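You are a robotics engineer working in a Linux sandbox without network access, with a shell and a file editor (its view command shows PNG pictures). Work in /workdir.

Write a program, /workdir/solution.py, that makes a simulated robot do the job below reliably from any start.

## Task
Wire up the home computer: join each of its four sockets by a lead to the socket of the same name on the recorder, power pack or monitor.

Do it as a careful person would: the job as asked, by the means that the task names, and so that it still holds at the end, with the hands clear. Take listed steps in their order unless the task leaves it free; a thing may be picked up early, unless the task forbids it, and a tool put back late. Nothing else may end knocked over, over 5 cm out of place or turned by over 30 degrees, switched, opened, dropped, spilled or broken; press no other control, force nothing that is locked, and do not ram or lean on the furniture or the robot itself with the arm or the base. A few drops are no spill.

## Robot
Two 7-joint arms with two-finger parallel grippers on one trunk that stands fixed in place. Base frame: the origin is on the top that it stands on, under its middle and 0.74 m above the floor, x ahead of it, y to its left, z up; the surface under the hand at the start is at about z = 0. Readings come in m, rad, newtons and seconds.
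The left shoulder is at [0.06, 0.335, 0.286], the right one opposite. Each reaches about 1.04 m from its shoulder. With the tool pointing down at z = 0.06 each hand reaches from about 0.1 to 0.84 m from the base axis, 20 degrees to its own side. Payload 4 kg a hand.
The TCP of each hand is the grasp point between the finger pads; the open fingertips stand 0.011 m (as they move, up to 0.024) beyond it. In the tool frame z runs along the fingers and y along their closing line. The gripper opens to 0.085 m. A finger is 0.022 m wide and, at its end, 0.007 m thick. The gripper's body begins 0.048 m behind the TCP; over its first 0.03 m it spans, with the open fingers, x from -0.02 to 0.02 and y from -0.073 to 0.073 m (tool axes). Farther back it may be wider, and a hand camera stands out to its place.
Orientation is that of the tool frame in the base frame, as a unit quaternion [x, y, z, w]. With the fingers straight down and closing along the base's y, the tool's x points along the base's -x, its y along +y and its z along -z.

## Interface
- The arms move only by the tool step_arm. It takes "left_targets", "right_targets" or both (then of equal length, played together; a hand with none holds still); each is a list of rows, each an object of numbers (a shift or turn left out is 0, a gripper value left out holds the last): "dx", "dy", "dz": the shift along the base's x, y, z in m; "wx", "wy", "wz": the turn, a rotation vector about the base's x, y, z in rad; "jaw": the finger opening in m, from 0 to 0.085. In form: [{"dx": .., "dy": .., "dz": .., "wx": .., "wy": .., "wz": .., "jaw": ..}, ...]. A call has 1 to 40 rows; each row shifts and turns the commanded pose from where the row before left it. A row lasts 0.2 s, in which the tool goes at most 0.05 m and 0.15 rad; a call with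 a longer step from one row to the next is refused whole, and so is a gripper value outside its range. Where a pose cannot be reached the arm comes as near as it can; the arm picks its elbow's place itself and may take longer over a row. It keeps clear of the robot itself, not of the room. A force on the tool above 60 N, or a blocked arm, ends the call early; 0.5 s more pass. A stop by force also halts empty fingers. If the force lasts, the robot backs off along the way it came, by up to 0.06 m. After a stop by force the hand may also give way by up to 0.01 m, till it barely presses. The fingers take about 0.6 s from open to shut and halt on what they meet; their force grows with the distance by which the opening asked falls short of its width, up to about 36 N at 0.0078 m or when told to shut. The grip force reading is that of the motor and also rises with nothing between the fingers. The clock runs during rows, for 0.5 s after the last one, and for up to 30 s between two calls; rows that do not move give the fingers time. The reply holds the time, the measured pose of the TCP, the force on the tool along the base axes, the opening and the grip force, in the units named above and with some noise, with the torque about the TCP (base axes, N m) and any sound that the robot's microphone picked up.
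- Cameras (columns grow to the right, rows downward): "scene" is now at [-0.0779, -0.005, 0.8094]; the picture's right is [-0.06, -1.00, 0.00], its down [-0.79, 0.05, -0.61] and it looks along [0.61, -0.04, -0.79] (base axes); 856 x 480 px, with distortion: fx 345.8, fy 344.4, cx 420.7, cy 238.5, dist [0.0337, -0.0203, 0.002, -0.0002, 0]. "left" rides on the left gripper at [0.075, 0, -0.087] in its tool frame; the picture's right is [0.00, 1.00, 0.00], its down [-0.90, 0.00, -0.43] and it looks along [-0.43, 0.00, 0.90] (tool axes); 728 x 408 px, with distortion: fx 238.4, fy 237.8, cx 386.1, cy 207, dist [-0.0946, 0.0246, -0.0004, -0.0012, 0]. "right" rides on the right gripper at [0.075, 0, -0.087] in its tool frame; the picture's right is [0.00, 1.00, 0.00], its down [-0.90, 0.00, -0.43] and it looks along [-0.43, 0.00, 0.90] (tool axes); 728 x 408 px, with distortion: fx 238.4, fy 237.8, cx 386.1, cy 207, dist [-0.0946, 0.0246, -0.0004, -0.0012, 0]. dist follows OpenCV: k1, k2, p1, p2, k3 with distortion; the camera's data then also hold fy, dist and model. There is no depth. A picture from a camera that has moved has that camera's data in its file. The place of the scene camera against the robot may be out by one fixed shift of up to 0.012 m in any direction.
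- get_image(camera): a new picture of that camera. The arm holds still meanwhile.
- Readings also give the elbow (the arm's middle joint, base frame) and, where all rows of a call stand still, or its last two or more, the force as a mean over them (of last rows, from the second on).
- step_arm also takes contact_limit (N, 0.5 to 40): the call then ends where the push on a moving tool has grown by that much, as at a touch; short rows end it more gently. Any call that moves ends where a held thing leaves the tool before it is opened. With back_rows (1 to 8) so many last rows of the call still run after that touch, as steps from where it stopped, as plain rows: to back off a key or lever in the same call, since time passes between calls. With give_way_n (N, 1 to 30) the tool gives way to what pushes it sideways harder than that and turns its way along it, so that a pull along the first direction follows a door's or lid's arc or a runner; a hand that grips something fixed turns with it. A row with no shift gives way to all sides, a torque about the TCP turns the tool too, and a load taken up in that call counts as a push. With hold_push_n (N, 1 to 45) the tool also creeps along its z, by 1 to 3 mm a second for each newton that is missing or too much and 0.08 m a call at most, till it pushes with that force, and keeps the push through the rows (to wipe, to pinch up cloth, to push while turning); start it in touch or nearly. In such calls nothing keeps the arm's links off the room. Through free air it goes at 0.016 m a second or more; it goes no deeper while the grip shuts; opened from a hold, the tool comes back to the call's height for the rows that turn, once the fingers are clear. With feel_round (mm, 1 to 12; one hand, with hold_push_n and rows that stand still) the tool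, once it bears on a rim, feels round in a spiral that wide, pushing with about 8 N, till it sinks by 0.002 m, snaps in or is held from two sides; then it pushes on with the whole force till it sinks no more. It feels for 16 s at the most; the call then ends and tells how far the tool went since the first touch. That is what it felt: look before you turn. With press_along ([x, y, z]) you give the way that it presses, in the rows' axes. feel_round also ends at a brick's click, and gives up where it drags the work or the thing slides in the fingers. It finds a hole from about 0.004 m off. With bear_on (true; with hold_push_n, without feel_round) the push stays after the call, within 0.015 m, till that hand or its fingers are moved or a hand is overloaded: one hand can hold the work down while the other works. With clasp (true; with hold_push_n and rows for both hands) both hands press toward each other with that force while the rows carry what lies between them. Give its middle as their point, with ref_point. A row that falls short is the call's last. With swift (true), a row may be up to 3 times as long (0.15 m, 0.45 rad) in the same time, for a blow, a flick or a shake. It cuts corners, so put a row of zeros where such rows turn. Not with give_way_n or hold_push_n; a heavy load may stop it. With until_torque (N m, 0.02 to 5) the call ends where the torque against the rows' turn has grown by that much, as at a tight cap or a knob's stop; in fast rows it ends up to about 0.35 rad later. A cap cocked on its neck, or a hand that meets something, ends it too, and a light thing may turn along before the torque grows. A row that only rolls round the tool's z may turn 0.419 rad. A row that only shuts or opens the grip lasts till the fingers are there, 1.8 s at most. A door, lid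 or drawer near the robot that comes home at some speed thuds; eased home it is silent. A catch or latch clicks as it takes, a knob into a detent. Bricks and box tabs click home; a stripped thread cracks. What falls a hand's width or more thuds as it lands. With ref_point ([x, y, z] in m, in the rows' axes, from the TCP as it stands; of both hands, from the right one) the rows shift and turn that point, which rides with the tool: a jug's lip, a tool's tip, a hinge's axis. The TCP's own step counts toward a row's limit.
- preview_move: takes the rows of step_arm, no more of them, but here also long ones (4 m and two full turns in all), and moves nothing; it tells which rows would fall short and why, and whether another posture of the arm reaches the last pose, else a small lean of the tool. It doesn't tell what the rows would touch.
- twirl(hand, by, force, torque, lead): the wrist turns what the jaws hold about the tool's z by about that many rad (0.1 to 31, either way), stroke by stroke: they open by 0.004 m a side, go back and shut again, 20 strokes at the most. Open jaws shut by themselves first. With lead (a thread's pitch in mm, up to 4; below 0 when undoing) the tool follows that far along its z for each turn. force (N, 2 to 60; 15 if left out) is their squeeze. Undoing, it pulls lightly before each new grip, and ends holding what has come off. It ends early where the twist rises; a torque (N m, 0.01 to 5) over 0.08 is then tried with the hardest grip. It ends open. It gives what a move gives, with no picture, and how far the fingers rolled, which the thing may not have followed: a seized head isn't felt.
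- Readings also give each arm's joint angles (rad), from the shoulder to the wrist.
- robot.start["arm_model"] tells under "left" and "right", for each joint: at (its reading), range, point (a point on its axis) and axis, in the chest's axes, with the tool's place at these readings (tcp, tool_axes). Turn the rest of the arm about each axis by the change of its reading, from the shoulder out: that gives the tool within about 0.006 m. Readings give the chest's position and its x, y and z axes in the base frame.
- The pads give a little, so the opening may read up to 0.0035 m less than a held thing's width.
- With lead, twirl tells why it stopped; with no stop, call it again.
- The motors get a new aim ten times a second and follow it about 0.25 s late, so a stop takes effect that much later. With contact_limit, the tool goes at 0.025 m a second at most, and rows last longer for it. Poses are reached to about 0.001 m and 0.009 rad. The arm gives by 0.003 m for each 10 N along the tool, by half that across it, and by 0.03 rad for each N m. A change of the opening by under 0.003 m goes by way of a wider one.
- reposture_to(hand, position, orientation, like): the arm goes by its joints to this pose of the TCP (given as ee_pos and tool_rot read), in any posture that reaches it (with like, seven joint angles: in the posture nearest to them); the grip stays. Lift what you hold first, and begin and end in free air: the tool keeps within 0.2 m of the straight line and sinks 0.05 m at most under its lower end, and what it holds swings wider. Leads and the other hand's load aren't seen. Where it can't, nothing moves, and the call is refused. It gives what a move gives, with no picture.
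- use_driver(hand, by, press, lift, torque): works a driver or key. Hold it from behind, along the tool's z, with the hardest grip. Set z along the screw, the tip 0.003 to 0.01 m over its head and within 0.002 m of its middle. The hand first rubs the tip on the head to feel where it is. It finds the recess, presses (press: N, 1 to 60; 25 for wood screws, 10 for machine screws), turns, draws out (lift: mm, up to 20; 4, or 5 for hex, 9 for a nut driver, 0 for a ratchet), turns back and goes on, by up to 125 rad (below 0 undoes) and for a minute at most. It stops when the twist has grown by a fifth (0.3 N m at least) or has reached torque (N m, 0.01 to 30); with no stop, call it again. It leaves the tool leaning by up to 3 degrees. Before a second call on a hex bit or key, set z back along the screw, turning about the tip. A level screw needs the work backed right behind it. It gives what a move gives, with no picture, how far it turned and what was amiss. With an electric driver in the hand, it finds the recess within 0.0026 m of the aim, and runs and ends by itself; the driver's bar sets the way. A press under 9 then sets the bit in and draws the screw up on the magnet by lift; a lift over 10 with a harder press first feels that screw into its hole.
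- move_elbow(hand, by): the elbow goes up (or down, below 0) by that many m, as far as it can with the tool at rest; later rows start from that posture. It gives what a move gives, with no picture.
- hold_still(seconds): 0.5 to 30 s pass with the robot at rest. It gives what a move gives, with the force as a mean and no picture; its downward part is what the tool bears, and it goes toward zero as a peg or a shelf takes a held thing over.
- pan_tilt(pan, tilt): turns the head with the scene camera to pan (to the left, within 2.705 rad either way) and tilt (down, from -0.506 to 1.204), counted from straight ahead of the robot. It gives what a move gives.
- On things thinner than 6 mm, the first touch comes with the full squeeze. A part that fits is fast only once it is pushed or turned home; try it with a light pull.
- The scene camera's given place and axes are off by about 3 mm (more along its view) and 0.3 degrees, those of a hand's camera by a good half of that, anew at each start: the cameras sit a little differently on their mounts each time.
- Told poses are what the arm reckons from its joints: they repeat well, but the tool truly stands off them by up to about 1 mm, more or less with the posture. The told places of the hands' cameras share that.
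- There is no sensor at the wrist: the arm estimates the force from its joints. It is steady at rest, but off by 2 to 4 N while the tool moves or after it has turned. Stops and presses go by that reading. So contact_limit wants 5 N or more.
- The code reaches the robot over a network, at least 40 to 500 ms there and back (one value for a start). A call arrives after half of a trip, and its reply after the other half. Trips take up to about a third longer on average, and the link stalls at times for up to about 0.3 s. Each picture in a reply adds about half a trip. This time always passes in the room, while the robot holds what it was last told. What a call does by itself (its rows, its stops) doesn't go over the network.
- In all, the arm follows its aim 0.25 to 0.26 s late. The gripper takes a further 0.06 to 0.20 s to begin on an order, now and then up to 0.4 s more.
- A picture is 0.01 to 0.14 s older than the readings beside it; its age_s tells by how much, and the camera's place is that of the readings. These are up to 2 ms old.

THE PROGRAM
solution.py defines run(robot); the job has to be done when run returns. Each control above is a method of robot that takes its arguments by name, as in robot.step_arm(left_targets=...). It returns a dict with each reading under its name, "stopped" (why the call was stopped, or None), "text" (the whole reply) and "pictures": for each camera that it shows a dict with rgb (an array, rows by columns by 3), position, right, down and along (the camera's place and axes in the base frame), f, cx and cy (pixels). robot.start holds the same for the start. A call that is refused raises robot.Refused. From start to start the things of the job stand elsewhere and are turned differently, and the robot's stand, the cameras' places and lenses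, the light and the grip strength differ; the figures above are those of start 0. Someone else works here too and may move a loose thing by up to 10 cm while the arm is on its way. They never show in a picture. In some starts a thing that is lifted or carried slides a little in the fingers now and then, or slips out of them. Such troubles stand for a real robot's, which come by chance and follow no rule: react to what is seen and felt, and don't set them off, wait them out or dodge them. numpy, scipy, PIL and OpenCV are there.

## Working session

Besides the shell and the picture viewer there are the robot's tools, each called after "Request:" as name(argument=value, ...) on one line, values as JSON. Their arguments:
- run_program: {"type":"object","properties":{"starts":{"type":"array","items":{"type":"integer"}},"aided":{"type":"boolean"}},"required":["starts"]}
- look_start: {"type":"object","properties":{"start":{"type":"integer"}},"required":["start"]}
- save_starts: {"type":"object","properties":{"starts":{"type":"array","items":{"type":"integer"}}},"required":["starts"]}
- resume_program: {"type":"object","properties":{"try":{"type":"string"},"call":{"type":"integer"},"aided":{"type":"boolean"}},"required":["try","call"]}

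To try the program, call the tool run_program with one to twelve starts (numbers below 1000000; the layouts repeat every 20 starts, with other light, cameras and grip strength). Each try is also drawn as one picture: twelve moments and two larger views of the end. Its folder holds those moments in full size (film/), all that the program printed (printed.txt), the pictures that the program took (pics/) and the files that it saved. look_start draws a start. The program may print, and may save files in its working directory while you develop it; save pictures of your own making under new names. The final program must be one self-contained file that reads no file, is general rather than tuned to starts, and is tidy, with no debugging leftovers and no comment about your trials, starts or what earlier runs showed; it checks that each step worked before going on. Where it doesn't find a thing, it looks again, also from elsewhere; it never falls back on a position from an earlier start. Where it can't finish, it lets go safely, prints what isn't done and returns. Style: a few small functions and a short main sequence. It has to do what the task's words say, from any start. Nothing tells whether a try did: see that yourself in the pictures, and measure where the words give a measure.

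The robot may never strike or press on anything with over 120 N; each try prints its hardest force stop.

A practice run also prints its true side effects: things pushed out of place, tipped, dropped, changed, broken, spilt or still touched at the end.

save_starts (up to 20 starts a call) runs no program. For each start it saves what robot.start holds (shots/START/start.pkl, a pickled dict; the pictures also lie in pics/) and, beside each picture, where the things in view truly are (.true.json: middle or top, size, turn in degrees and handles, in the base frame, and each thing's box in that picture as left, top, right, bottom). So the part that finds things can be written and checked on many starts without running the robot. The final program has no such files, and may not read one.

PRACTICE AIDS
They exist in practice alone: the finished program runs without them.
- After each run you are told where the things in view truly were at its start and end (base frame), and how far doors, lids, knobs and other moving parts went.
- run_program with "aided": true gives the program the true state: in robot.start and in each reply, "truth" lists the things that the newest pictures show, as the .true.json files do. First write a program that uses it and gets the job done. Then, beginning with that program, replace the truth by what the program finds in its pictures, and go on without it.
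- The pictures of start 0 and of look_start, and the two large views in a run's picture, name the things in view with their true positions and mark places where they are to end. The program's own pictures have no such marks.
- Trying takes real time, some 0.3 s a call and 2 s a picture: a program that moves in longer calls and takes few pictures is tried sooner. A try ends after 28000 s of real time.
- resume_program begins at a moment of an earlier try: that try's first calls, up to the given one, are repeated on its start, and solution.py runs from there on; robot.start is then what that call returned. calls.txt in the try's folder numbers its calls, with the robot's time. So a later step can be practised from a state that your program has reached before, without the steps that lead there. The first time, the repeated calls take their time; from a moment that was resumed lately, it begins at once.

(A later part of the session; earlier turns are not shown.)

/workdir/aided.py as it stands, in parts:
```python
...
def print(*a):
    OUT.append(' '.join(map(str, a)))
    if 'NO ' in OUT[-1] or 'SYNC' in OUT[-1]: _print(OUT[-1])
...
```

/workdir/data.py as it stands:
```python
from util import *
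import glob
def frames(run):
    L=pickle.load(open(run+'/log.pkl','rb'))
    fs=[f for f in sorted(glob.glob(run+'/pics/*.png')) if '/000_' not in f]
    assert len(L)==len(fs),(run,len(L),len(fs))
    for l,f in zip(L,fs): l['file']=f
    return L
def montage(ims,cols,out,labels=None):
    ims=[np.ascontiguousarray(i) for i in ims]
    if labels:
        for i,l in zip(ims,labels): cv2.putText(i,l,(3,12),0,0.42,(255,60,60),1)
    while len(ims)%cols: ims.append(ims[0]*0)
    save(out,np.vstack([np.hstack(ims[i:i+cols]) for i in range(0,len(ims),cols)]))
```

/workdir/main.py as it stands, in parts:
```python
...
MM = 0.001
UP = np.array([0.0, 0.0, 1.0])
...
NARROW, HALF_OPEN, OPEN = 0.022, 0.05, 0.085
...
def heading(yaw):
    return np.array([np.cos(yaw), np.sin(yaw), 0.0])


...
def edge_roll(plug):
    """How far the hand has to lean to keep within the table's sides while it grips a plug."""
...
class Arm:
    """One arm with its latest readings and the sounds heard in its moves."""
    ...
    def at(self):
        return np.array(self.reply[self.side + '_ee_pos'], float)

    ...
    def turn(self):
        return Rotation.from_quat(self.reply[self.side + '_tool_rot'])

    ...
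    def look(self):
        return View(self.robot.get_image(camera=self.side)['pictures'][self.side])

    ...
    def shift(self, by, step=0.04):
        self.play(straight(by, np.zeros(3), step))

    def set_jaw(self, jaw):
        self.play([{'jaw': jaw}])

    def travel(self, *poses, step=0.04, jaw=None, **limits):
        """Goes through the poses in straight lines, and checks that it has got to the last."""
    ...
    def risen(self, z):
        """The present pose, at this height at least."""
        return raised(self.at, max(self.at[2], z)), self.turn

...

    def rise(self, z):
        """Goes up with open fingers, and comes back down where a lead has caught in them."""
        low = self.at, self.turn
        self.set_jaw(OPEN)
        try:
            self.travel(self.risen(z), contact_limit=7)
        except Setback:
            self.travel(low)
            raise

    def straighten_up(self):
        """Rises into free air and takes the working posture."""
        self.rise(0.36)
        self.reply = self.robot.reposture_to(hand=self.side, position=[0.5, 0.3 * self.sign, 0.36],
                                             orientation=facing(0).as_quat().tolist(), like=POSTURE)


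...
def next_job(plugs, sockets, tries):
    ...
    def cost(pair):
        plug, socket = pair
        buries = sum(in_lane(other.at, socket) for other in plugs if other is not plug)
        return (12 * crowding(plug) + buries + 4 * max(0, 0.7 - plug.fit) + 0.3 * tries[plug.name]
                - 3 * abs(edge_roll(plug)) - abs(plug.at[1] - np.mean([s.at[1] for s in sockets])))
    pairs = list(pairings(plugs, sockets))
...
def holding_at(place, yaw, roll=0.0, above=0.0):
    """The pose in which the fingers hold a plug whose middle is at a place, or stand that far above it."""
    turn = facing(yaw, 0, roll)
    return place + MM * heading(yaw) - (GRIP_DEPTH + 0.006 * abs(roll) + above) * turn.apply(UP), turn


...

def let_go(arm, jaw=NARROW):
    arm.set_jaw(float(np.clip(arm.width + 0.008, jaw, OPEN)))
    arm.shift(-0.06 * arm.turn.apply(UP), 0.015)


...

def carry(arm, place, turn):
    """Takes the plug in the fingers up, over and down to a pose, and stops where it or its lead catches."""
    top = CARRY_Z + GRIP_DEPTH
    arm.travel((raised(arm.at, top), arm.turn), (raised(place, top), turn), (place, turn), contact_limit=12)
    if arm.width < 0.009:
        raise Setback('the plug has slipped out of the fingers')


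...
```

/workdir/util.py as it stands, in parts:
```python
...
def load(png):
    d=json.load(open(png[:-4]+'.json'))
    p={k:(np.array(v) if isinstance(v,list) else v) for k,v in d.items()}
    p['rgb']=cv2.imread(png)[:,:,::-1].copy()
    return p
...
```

View /workdir/tmp/a.png

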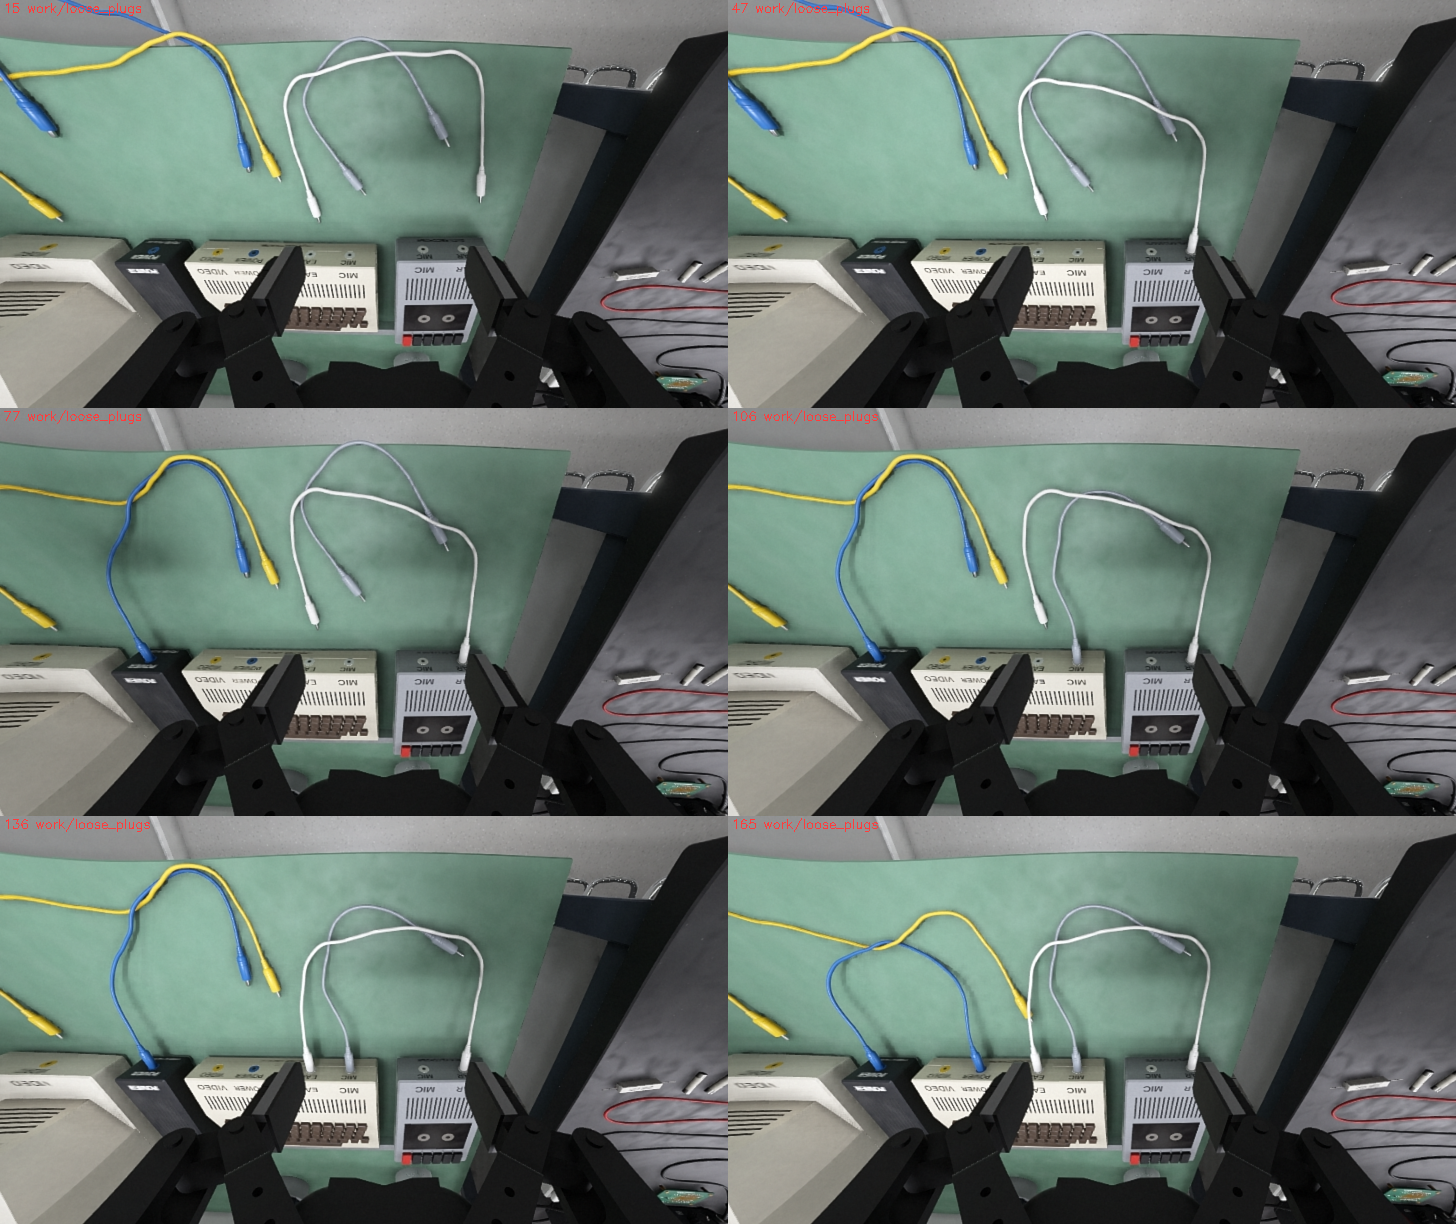

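```bash
cd /workdir; python3 - <<'E'
s=open('main.py').read()
def rep(a,b):
    global s
    assert s.count(a)==1,(s.count(a),a)
    s=s.replace(a,b)
a=s.index('def let_go(arm'); b=s.index('def carry(arm')
s=s[:a]+'''def let_go(arm, lift=0.06):
    arm.set_jaw(float(np.clip(arm.width + 0.008, NARROW, OPEN)))
    arm.shift(-lift * arm.turn.apply(UP), 0.015)


def lay_aside(arm, spot, yaw):
    """Draws the plug in the fingers to a spot and lets it go. Going back first slackens any cable between them."""
    (start, start_turn), (end, end_turn) = (arm.at, arm.turn), holding_at(spot, yaw)
    low, clear = 0.008 * UP, 0.018
    arm.travel((start + low, start_turn), (end + low, end_turn), (end + MM * UP, end_turn), step=0.008)
    let_go(arm, clear)
    arm.travel((start + clear * UP, start_turn), (start + 0.06 * UP, start_turn), step=0.01)
    arm.rise(0.28)


'''+s[b:]
rep('''                - 3 * abs(edge_roll(plug)) - abs(plug.at[1] - np.mean([s.at[1] for s in sockets])))''',
'''                - 3 * abs(edge_roll(plug)) - 5 * plug.at[0] - abs(plug.at[1] - np.mean([s.at[1] for s in sockets])))''')
open('main.py','w').write(s)
E
cat main.py shim.py > solution.py; python3 -c "import solution"
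```

```text
(no output)
```

Request:
resume_program(try="015_start8", call=276, aided=true)

```text
start 8: the program ran to its end; ended at 603 s after 76 calls; force stops 0; side effects: ear lead is still touched; picture: runs/017_start8/film.png
truly, at the start (base frame, m): white lead middle [0.666, -0.255, 0.004]; white plug middle [0.524, -0.157, 0.006], turned 99.0 degrees; white plug middle [0.561, -0.393, 0.006], turned 99.0 degrees; grey lead middle [0.681, -0.221, 0.003]; grey plug middle [0.568, -0.217, 0.006], turned 124.0 degrees; grey plug middle [0.639, -0.325, 0.006], turned 123.0 degrees; blue lead middle [0.729, 0.042, -0.004]; blue plug middle [0.605, -0.075, 0.006], turned 88.0 degrees; blue plug middle [0.656, 0.175, 0.006], turned 85.0 degrees; yellow lead middle [0.679, 0.115, 0.002]; yellow plug middle [0.59, -0.109, 0.006], turned 105.0 degrees; yellow plug middle [0.518, 0.28, 0.006], turned 102.0 degrees; power resistor middle [0.498, -0.565, 0.115], turned 98.0 degrees; data recorder middle [0.358, -0.349, 0.033], turned 91.0 degrees; power pack middle [0.345, 0.115, 0.031], turned 90.0 degrees; fuse middle [0.5, -0.635, 0.113], turned -175.0 degrees
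truly, at the end (base frame, m): white lead middle [0.586, -0.265, 0.073]; white plug middle [0.474, -0.143, 0.032], turned 91.0 degrees; white plug middle [0.484, -0.346, 0.032], turned 97.0 degrees; grey lead middle [0.619, -0.244, 0.011]; grey plug middle [0.474, -0.203, 0.032], turned 91.0 degrees; grey plug middle [0.646, -0.376, 0.006], turned 149.0 degrees; blue lead middle [0.585, 0.035, 0.016]; blue plug middle [0.473, -0.053, 0.032], turned 91.0 degrees; blue plug middle [0.471, 0.115, 0.032], turned 90.0 degrees; yellow lead middle [0.621, 0.127, 0.007]; yellow plug middle [0.472, 0.007, 0.032], turned 90.0 degrees; yellow plug middle [0.518, 0.28, 0.006], turned 104.0 degrees; power resistor middle [0.498, -0.565, 0.115], turned 98.0 degrees; test monitor middle [0.35, 0.292, 0.095], turned 87.0 degrees; data recorder middle [0.354, -0.332, 0.033], turned 97.0 degrees; power pack middle [0.344, 0.115, 0.031], turned 90.0 degrees
Looking again: the right arm was stopped: stopped in row 2 (right hand): the force on the tool changed by as much as was asked; the commanded pose now lies on the row's line, as far along as the tool got.
Looking again: the right arm was stopped: stopped in row 3 (right hand): the force on the tool changed by as much as was asked; the commanded pose now lies on the row's line, as far along as the tool got.
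Looking again: the right arm was stopped: stopped in row 2 (right hand): the force on the tool changed by as much as was asked; the commanded pose now lies on the row's line, as far along as the tool got.
Looking again: the right arm was stopped: stopped in row 2 (right hand): the force on the tool changed by as much as was asked; the commanded pose now lies on the row's line, as far along as the tool got.
Looking again: the right arm was stopped: stopped in row 2 (right hand): the force on the tool changed by as much as was asked; the commanded pose now lies on the row's line, as far along as the tool got.
Looking again: the right arm was stopped: stopped in row 2 (right hand): the force on the tool changed by as much as was asked; the commanded pose now lies on the row's line, as far along as the tool got.
Looking again: the right arm was stopped: stopped in row 2 (right hand): the force on the tool changed by as much as was asked; the commanded pose now lies on the row's line, as far along as the tool got.
Looking again: the right arm was stopped: stopped in row 2 (right hand): the force on the tool changed by as much as was asked; the commanded pose now lies on the row's line, as far along as the tool got.
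Not joined: MIC, VIDEO
```

```bash
cd /workdir; grep -vE "push_home/shift|survey" runs/017_start8/out.txt | cut -c1-170 | sed -n 7,85p
```

```text
 11 l park/travel            t=486.3 at=[0.4991 0.33   0.2803] cmd=[-28.6 275.2 139.9] short=[ 0.9  0.  -0.3] F=[1.8, 0.4, 0.8] w=0.0852   
 16 r loose_plugs/travel     t=497.0 at=[ 0.6128 -0.2551  0.2212] cmd=[72.8 45.6 80.4] short=[-0.3  0.1 -1.2] F=[-1.5, 0.2, -0.3] w=0.0848   
 17 picture right work/loose_plugs 
 18 l loose_plugs/travel     t=500.3 at=[0.6166 0.0614 0.22  ] cmd=[ 116.9 -268.5  -60.3] short=[ 0.   0.5 -0.6] F=[0.1, 0.2, -0.3] w=0.0852   
 19 picture left work/loose_plugs 
## loose_plugs [Plug(MIC [ 0.6275 -0.334 ] yaw=60 fit=0.86 crowd=0.000 clear=True pale=0.105), Plug(VIDEO [0.514  0.2815] yaw=10 fit=0.77 crowd=0.108 clear=False)]
## next_job [Plug(MIC [ 0.6275 -0.334 ] yaw=60 fit=0.86 crowd=0.000 clear=True pale=0.105), Socket(MIC [ 0.45  -0.307] 0.0 open)]
 20 l park/travel            t=503.2 at=[0.4995 0.3305 0.2796] cmd=[-116.6  268.6   60. ] short=[ 0.5 -0.5  0.4] F=[0.2, -0.2, 0.2] w=0.0852   
 21 r inspect/travel         t=505.1 at=[ 0.5092 -0.3075  0.0992] cmd=[-102.8  -51.9 -121.2] short=[0.7 0.6 0.5] F=[-0.9, 0.5, -0.6] w=0.0848   
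 22 picture right work/inspect 
## inspect Socket(MIC [ 0.452 -0.307] 2.5 open)
 23 r hover/travel           t=508.1 at=[ 0.6291 -0.3327  0.0866] cmd=[118.8 -25.6 -13.2] short=[-1.1 -0.4 -0.6] F=[-0.8, 1.4, -0.2] w=0.05   
 24 picture right work/hover 
## hover Plug(MIC [ 0.6275 -0.338 ] yaw=60 fit=0.90 crowd=0.084 clear=False pale=0.103)
 25 r grip/travel            t=509.4 at=[ 0.6276 -0.3371  0.0761] cmd=[ -1.1  -4.4 -10.6] short=[ 0.4 -0.  -0.1] F=[-0.3, -0.2, -0.5] w=0.022   
 26 r grip/travel            t=511.6 at=[ 0.6282 -0.3367  0.0252] cmd=[  0.4  -0.  -50.1] short=[-0.2 -0.4  0.8] F=[-0.3, 1.1, 0.8] w=0.022   
 27 r grip/set_jaw           t=512.6 at=[ 0.6282 -0.3368  0.0253] cmd=[0 0 0] short=[ 0.   0.1 -0.1] F=[-0.5, 1.9, 0.8] w=0.0116   
## grip True
## free_spot [ 0.6395 -0.358   0.006 ]
 28 r lay_aside/travel       t=514.9 at=[ 0.6402 -0.3585  0.0267] cmd=[ 12.2 -20.8   1.7] short=[0.2 0.9 0.3] F=[-1.3, 0.4, 0.4] w=0.0116   
 29 r let_go/set_jaw         t=516.1 at=[ 0.6402 -0.3585  0.0269] cmd=[0 0 0] short=[ 0.   0.  -0.2] F=[-0.8, -0.2, 0.5] w=0.022   
 30 r let_go/shift           t=517.1 at=[ 0.6405 -0.3576  0.0448] cmd=[-0.  0. 18.] short=[-0.3 -0.9  0.1] F=[-0.6, 0.5, -1.0] w=0.0216   
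 31 r lay_aside/travel       t=519.9 at=[ 0.6274 -0.3369  0.0854] cmd=[-12.3  20.8  40.5] short=[ 0.8  0.1 -0.1] F=[-0.5, -0.6, -1.8] w=0.0216   
 32 r rise/set_jaw           t=521.3 at=[ 0.6275 -0.3368  0.0851] cmd=[0 0 0] short=[-0.1 -0.1  0.3] F=[-0.2, -0.7, -1.2] w=0.0852   
 33 r rise/travel            t=530.0 at=[ 0.6277 -0.3368  0.2805] cmd=[  0.    0.  194.9] short=[-0.2  0.  -0.5] F=[-2.4, 1.8, -0.4] w=0.0852   
 34 l loose_plugs/travel     t=533.3 at=[0.6158 0.0624 0.2201] cmd=[ 116.5 -269.   -59.6] short=[ 0.1 -0.8  0. ] F=[0.2, 2.4, 0.5] w=0.0852   
 35 picture left work/loose_plugs 
 36 r loose_plugs/travel     t=536.5 at=[ 0.6123 -0.2554  0.2199] cmd=[-15.2  81.8 -60.5] short=[ 0.2  0.3 -0.2] F=[0.3, 1.4, -1.3] w=0.0852   
 37 picture right work/loose_plugs 
## loose_plugs [Plug(MIC [ 0.6375 -0.356 ] yaw=60 fit=0.82 crowd=0.000 clear=True pale=0.106), Plug(VIDEO [0.514  0.2815] yaw=10 fit=0.75 crowd=0.109 clear=False)]
## next_job [Plug(MIC [ 0.6375 -0.356 ] yaw=60 fit=0.82 crowd=0.000 clear=True pale=0.106), Socket(MIC [ 0.452 -0.307] 2.5 open)]
 38 l park/travel            t=540.3 at=[0.501  0.3297 0.2795] cmd=[-115.8  267.6   59.9] short=[-0.9  0.3  0.5] F=[0.8, 0.3, -1.7] w=0.0852   
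 39 r inspect/travel         t=542.1 at=[ 0.5115 -0.3041  0.0994] cmd=[-100.4  -49.  -119.9] short=[ 0.4 -0.6  0.4] F=[-0.2, 2.0, 3.6] w=0.0852   
 40 picture right work/inspect 
## inspect Socket(MIC [ 0.452 -0.308] 2.5 open)
 41 r hover/travel           t=545.1 at=[ 0.6388 -0.3558  0.0854] cmd=[126.5 -51.  -13.4] short=[-0.8  0.7  0.6] F=[-2.5, 0.1, 0.7] w=0.0504   
 42 picture right work/hover 
## hover Plug(MIC [ 0.6375 -0.359 ] yaw=58 fit=0.76 crowd=0.122 clear=False pale=0.077)
 43 r grip/travel            t=546.4 at=[ 0.6376 -0.3577  0.0766] cmd=[-0.8 -2.4 -9.4] short=[ 0.4 -0.5 -0.6] F=[-0.4, 1.0, 3.6] w=0.0224   
 44 r grip/travel            t=548.6 at=[ 0.6384 -0.3587  0.0262] cmd=[  0.4  -0.5 -50.6] short=[-0.4  0.5 -0.2] F=[-0.3, 2.4, 3.1] w=0.0224   
 45 r grip/set_jaw           t=549.7 at=[ 0.6383 -0.3586  0.0262] cmd=[0 0 0] short=[ 0.1 -0.1  0. ] F=[-0.3, 2.3, 2.9] w=0.012   
## grip True
## free_spot [ 0.6495 -0.38    0.006 ]
 46 r lay_aside/travel       t=551.9 at=[ 0.6494 -0.3799  0.0266] cmd=[ 12.1 -21.    0.8] short=[1.  0.3 0.4] F=[-5.6, 0.4, 2.3] w=0.012   
 47 r let_go/set_jaw         t=552.9 at=[ 0.6502 -0.3801  0.0275] cmd=[0 0 0] short=[-0.8  0.2 -0.9] F=[-2.2, 1.1, 1.6] w=0.022   
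 48 r let_go/shift           t=553.9 at=[ 0.6491 -0.3797  0.0446] cmd=[ 0.  0. 18.] short=[ 1.1 -0.4  0.9] F=[-3.0, 2.2, -1.4] w=0.022   
 49 r lay_aside/travel       t=556.7 at=[ 0.6394 -0.359   0.0871] cmd=[-10.8  21.1  41.6] short=[-1.1  0.4 -0.9] F=[-0.1, -0.5, 0.3] w=0.022   
 50 r rise/set_jaw           t=558.1 at=[ 0.6395 -0.359   0.0868] cmd=[0 0 0] short=[-0.1  0.   0.3] F=[-1.0, -0.5, 1.6] w=0.0852   
 51 r rise/travel            t=561.5 at=[ 0.6389 -0.3588  0.1425] cmd=[  0.    0.  193.2] short=[  0.6  -0.2 137.5] F=[0.0, 3.0, -2.4] w=0.0852 ["stopped in row 2 (right 
 52 r rise/travel            t=562.7 at=[ 0.6399 -0.3588  0.0873] cmd=[  0.5  -0.2 -55.4] short=[-0.5 -0.2 -0.2] F=[0.2, 1.7, -1.1] w=0.0852   
 53 r rise/set_jaw           t=563.5 at=[ 0.6399 -0.3588  0.0877] cmd=[0 0 0] short=[ 0.   0.  -0.4] F=[0.1, 1.7, -1.9] w=0.0852   
 54 r rise/travel            t=567.6 at=[ 0.6379 -0.359   0.1582] cmd=[  0.    0.  272.3] short=[  2.    0.2 201.8] F=[-1.8, 0.2, -4.4] w=0.0848 ["stopped in row 3 (right
 55 r rise/travel            t=568.8 at=[ 0.642  -0.3585  0.0902] cmd=[  2.    0.2 -70.9] short=[-2.1 -0.3 -2.9] F=[0.1, -0.3, 0.5] w=0.0852   
 56 r rise/set_jaw           t=569.6 at=[ 0.6418 -0.3585  0.0904] cmd=[0 0 0] short=[ 0.2  0.  -0.2] F=[0.0, 0.5, -0.1] w=0.0852   
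 57 r rise/travel            t=573.4 at=[ 0.6396 -0.3591  0.1531] cmd=[  0.    0.  269.6] short=[  2.2   0.6 206.9] F=[-2.7, -0.4, -3.4] w=0.0848 ["stopped in row 2 (righ
 58 r rise/travel            t=574.6 at=[ 0.6443 -0.3586  0.094 ] cmd=[  2.4   0.6 -62.9] short=[-2.3  0.1 -3.8] F=[0.9, 0.4, 2.7] w=0.0852   
 59 r rise/set_jaw           t=575.4 at=[ 0.644  -0.3585  0.094 ] cmd=[0 0 0] short=[ 0.3 -0.1  0. ] F=[0.4, 0.0, 2.6] w=0.0852   
 60 r rise/travel            t=578.3 at=[ 0.6431 -0.3574  0.1387] cmd=[  0.   0. 266.] short=[  0.9  -1.1 221.3] F=[-0.5, -1.4, -4.8] w=0.0852 ["stopped in row 2 (right h
 61 r rise/travel            t=579.5 at=[ 0.6458 -0.3595  0.0941] cmd=[  1.2  -1.2 -44.7] short=[-1.5  0.9 -0.1] F=[0.5, -0.2, 0.3] w=0.0852   
 62 r rise/set_jaw           t=580.3 at=[ 0.6459 -0.3594  0.0945] cmd=[0 0 0] short=[-0.1 -0.1 -0.4] F=[0.8, -0.6, 0.0] w=0.0852   
 63 r rise/travel            t=582.9 at=[ 0.6449 -0.3592  0.1325] cmd=[  0.    0.  265.5] short=[  1.   -0.2 227.5] F=[-0.6, 0.6, -3.0] w=0.0852 ["stopped in row 2 (right
 64 r rise/travel            t=583.9 at=[ 0.6463 -0.3596  0.0945] cmd=[  0.9  -0.3 -38.4] short=[-0.5  0.1 -0.4] F=[-0.5, -0.7, 0.2] w=0.0852   
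 65 r rise/set_jaw           t=584.7 at=[ 0.6463 -0.3597  0.0945] cmd=[0 0 0] short=[0.  0.1 0. ] F=[-0.2, -0.5, 0.6] w=0.0852   
 66 r rise/travel            t=586.9 at=[ 0.646  -0.3593  0.1246] cmd=[  0.    0.  265.5] short=[  0.3  -0.4 235.4] F=[-0.2, 0.2, -2.7] w=0.0852 ["stopped in row 2 (right
 67 r rise/travel            t=587.9 at=[ 0.6463 -0.3596  0.0946] cmd=[  0.3  -0.3 -30.1] short=[ 0.   0.  -0.1] F=[-1.1, 1.2, -3.6] w=0.0852   
 68 r rise/set_jaw           t=588.8 at=[ 0.6462 -0.3596  0.0947] cmd=[0 0 0] short=[ 0.1  0.  -0.1] F=[-0.9, 1.2, -3.4] w=0.0852   
 69 r rise/travel            t=592.4 at=[ 0.6447 -0.3594  0.1537] cmd=[  0.    0.  265.3] short=[  1.5  -0.2 206.3] F=[-4.4, 0.2, -3.8] w=0.0848 ["stopped in row 2 (right
 70 r rise/travel            t=593.6 at=[ 0.6487 -0.3597  0.0978] cmd=[  1.6  -0.2 -59.1] short=[-2.4  0.1 -3.2] F=[0.6, 0.6, 0.2] w=0.0852   
 71 r rise/set_jaw           t=594.4 at=[ 0.6485 -0.3598  0.0977] cmd=[0 0 0] short=[0.2 0.1 0.1] F=[0.5, 1.1, 0.0] w=0.0852   
 72 r rise/travel            t=597.3 at=[ 0.6463 -0.3603  0.1385] cmd=[  0.    0.  262.3] short=[  2.2   0.5 221.5] F=[-2.4, -1.9, -4.8] w=0.0848 ["stopped in row 2 (righ
 73 r rise/travel            t=598.5 at=[ 0.651  -0.3597  0.0999] cmd=[  2.4   0.6 -40.7] short=[-2.3  0.  -2.1] F=[-0.2, -2.0, 1.5] w=0.0852   
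 74 r rise/set_jaw           t=599.3 at=[ 0.6508 -0.3597  0.1001] cmd=[0 0 0] short=[ 0.2  0.  -0.2] F=[-0.3, -2.1, 1.6] w=0.0852   
 75 r rise/travel            t=601.9 at=[ 0.6501 -0.3602  0.1382] cmd=[  0.    0.  259.9] short=[  0.7   0.5 221.8] F=[-2.4, -0.1, -3.9] w=0.0852 ["stopped in row 2 (righ
 76 r rise/travel            t=602.9 at=[ 0.6514 -0.3584  0.1001] cmd=[  0.9   0.5 -38.3] short=[-0.4 -1.3 -0.2] F=[2.1, 0.1, 0.3] w=0.0852   
```

View /workdir/runs/017_start8/film.png

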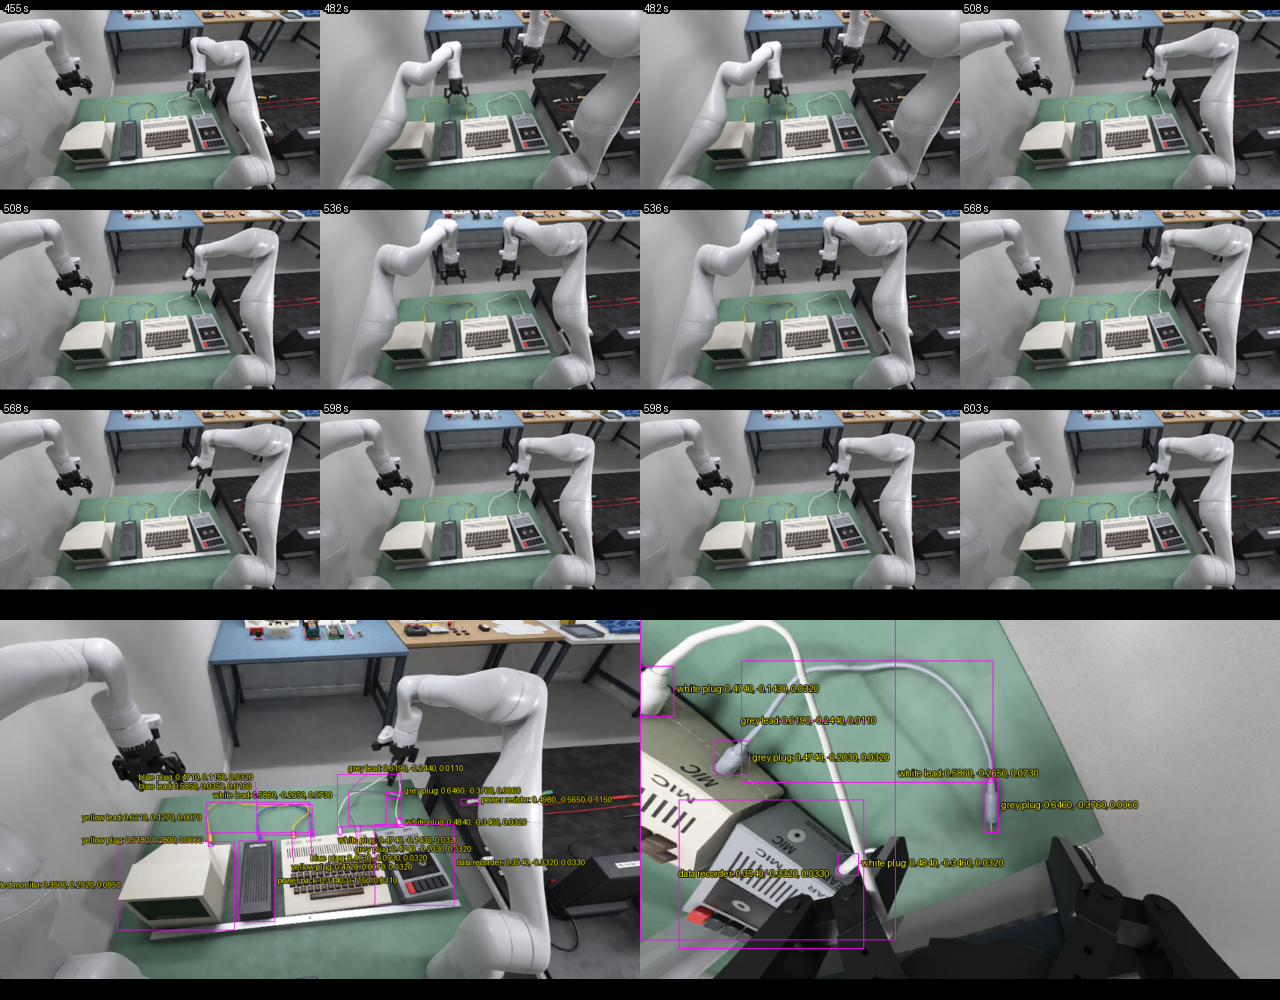

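```bash
cd /workdir; cat main.py > solution.py; cat >> solution.py <<'E'
def run(robot):
    arm = Arm(robot, 'right')
    arm.look()
    for _ in range(3):
        arm.shift(np.array([-0.03, 0, 0])); arm.look(); print(arm.at, arm.reply['right_contact_force'])
    try: arm.rise(0.3)
    except Setback as e: print(e)
    arm.look()
E
sed -n '326,330p' runs/017_start8/calls.txt
```

```text
326 558.1 s step_arm
327 561.5 s step_arm
328 562.7 s step_arm
329 563.5 s step_arm
330 567.6 s step_arm
```

Request:
resume_program(try="017_start8", call=328, aided=true)

```text
start 8: the program ran to its end; ended at 577 s after 10 calls; force stops 0; side effects: none; picture: runs/018_start8/film.png
truly, at the start (base frame, m): white lead middle [0.666, -0.255, 0.004]; white plug middle [0.524, -0.157, 0.006], turned 99.0 degrees; white plug middle [0.561, -0.393, 0.006], turned 99.0 degrees; grey lead middle [0.681, -0.221, 0.003]; grey plug middle [0.568, -0.217, 0.006], turned 124.0 degrees; grey plug middle [0.639, -0.325, 0.006], turned 123.0 degrees; blue lead middle [0.729, 0.042, -0.004]; blue plug middle [0.605, -0.075, 0.006], turned 88.0 degrees; blue plug middle [0.656, 0.175, 0.006], turned 85.0 degrees; yellow lead middle [0.679, 0.115, 0.002]; yellow plug middle [0.59, -0.109, 0.006], turned 105.0 degrees; yellow plug middle [0.518, 0.28, 0.006], turned 102.0 degrees; power resistor middle [0.498, -0.565, 0.115], turned 98.0 degrees; data recorder middle [0.358, -0.349, 0.033], turned 91.0 degrees; power pack middle [0.345, 0.115, 0.031], turned 90.0 degrees; fuse middle [0.5, -0.635, 0.113], turned -175.0 degrees
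truly, at the end (base frame, m): white lead middle [0.599, -0.249, 0.031]; white plug middle [0.474, -0.143, 0.032], turned 91.0 degrees; white plug middle [0.477, -0.359, 0.032], turned 94.0 degrees; grey lead middle [0.619, -0.244, 0.011]; grey plug middle [0.474, -0.203, 0.032], turned 91.0 degrees; grey plug middle [0.646, -0.376, 0.006], turned 149.0 degrees; blue lead middle [0.585, 0.035, 0.016]; blue plug middle [0.473, -0.053, 0.032], turned 91.0 degrees; blue plug middle [0.471, 0.115, 0.032], turned 90.0 degrees; yellow lead middle [0.621, 0.127, 0.007]; yellow plug middle [0.472, 0.007, 0.032], turned 90.0 degrees; yellow plug middle [0.518, 0.28, 0.006], turned 104.0 degrees; test monitor middle [0.35, 0.292, 0.095], turned 87.0 degrees; power resistor middle [0.498, -0.565, 0.115], turned 98.0 degrees; fuse middle [0.5, -0.635, 0.113], turned -175.0 degrees; data recorder middle [0.349, -0.339, 0.033], turned 94.0 degrees
[ 0.6094 -0.3586  0.0884] [-0.8, 0.6, 0.0]
[ 0.5795 -0.3586  0.0878] [1.2, 1.6, 0.7]
[ 0.5499 -0.3588  0.0874] [1.7, 2.5, -1.7]
```

```bash
cd /workdir; python3 - <<'E'
import sys; sys.path.insert(0,'/workdir')
from data import *
fs=[f for f in sorted(glob.glob('runs/018_start8/pics/*right.png'))]
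print(fs)
montage([load(f)['rgb'] for f in fs[-5:]],2,'tmp/a.png',[f[-14:] for f in fs[-5:]])
E
```

```text
['runs/018_start8/pics/376_right.png', 'runs/018_start8/pics/378_right.png', 'runs/018_start8/pics/381_right.png', 'runs/018_start8/pics/383_right.png', 'runs/018_start8/pics/386_right.png']
```

View /workdir/tmp/a.png

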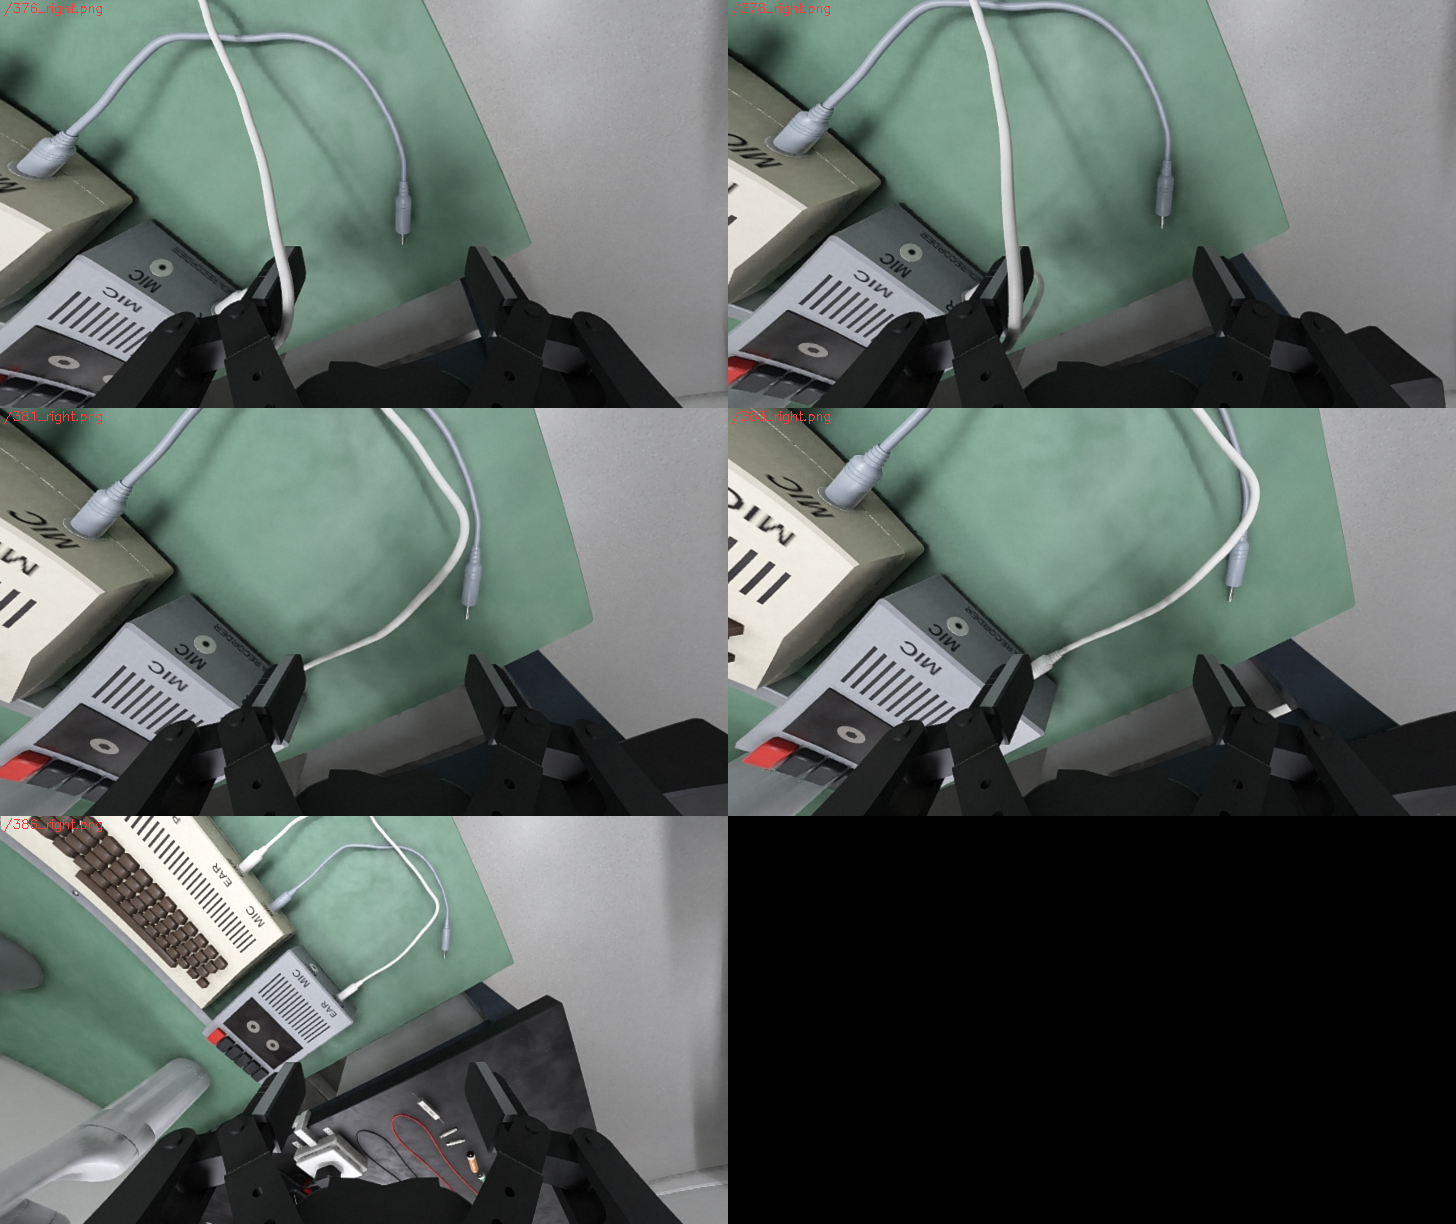

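```bash
cd /workdir; python3 - <<'E'
s=open('main.py').read()
a=s.index('    def rise(self, z):'); b=s.index('    def straighten_up(self):')
s=s[:a]+'''    def rise(self, z):
        """Goes up with open fingers. If a lead has caught in them, slackens it toward the devices till it drops."""
        low, turn = self.risen(0.095)
        self.set_jaw(OPEN)
        try:
            self.travel(self.risen(z), contact_limit=7)
        except Setback:
            self.travel((low, turn))
            self.travel((low - np.clip(low[0] - 0.42, 0, 0.07) * heading(0), turn), contact_limit=7)
            raise

'''+s[b:]
open('main.py','w').write(s)
E
cat main.py shim.py > solution.py; python3 -c "import solution"; cp main.py main_v4.py
```

```text
(no output)
```

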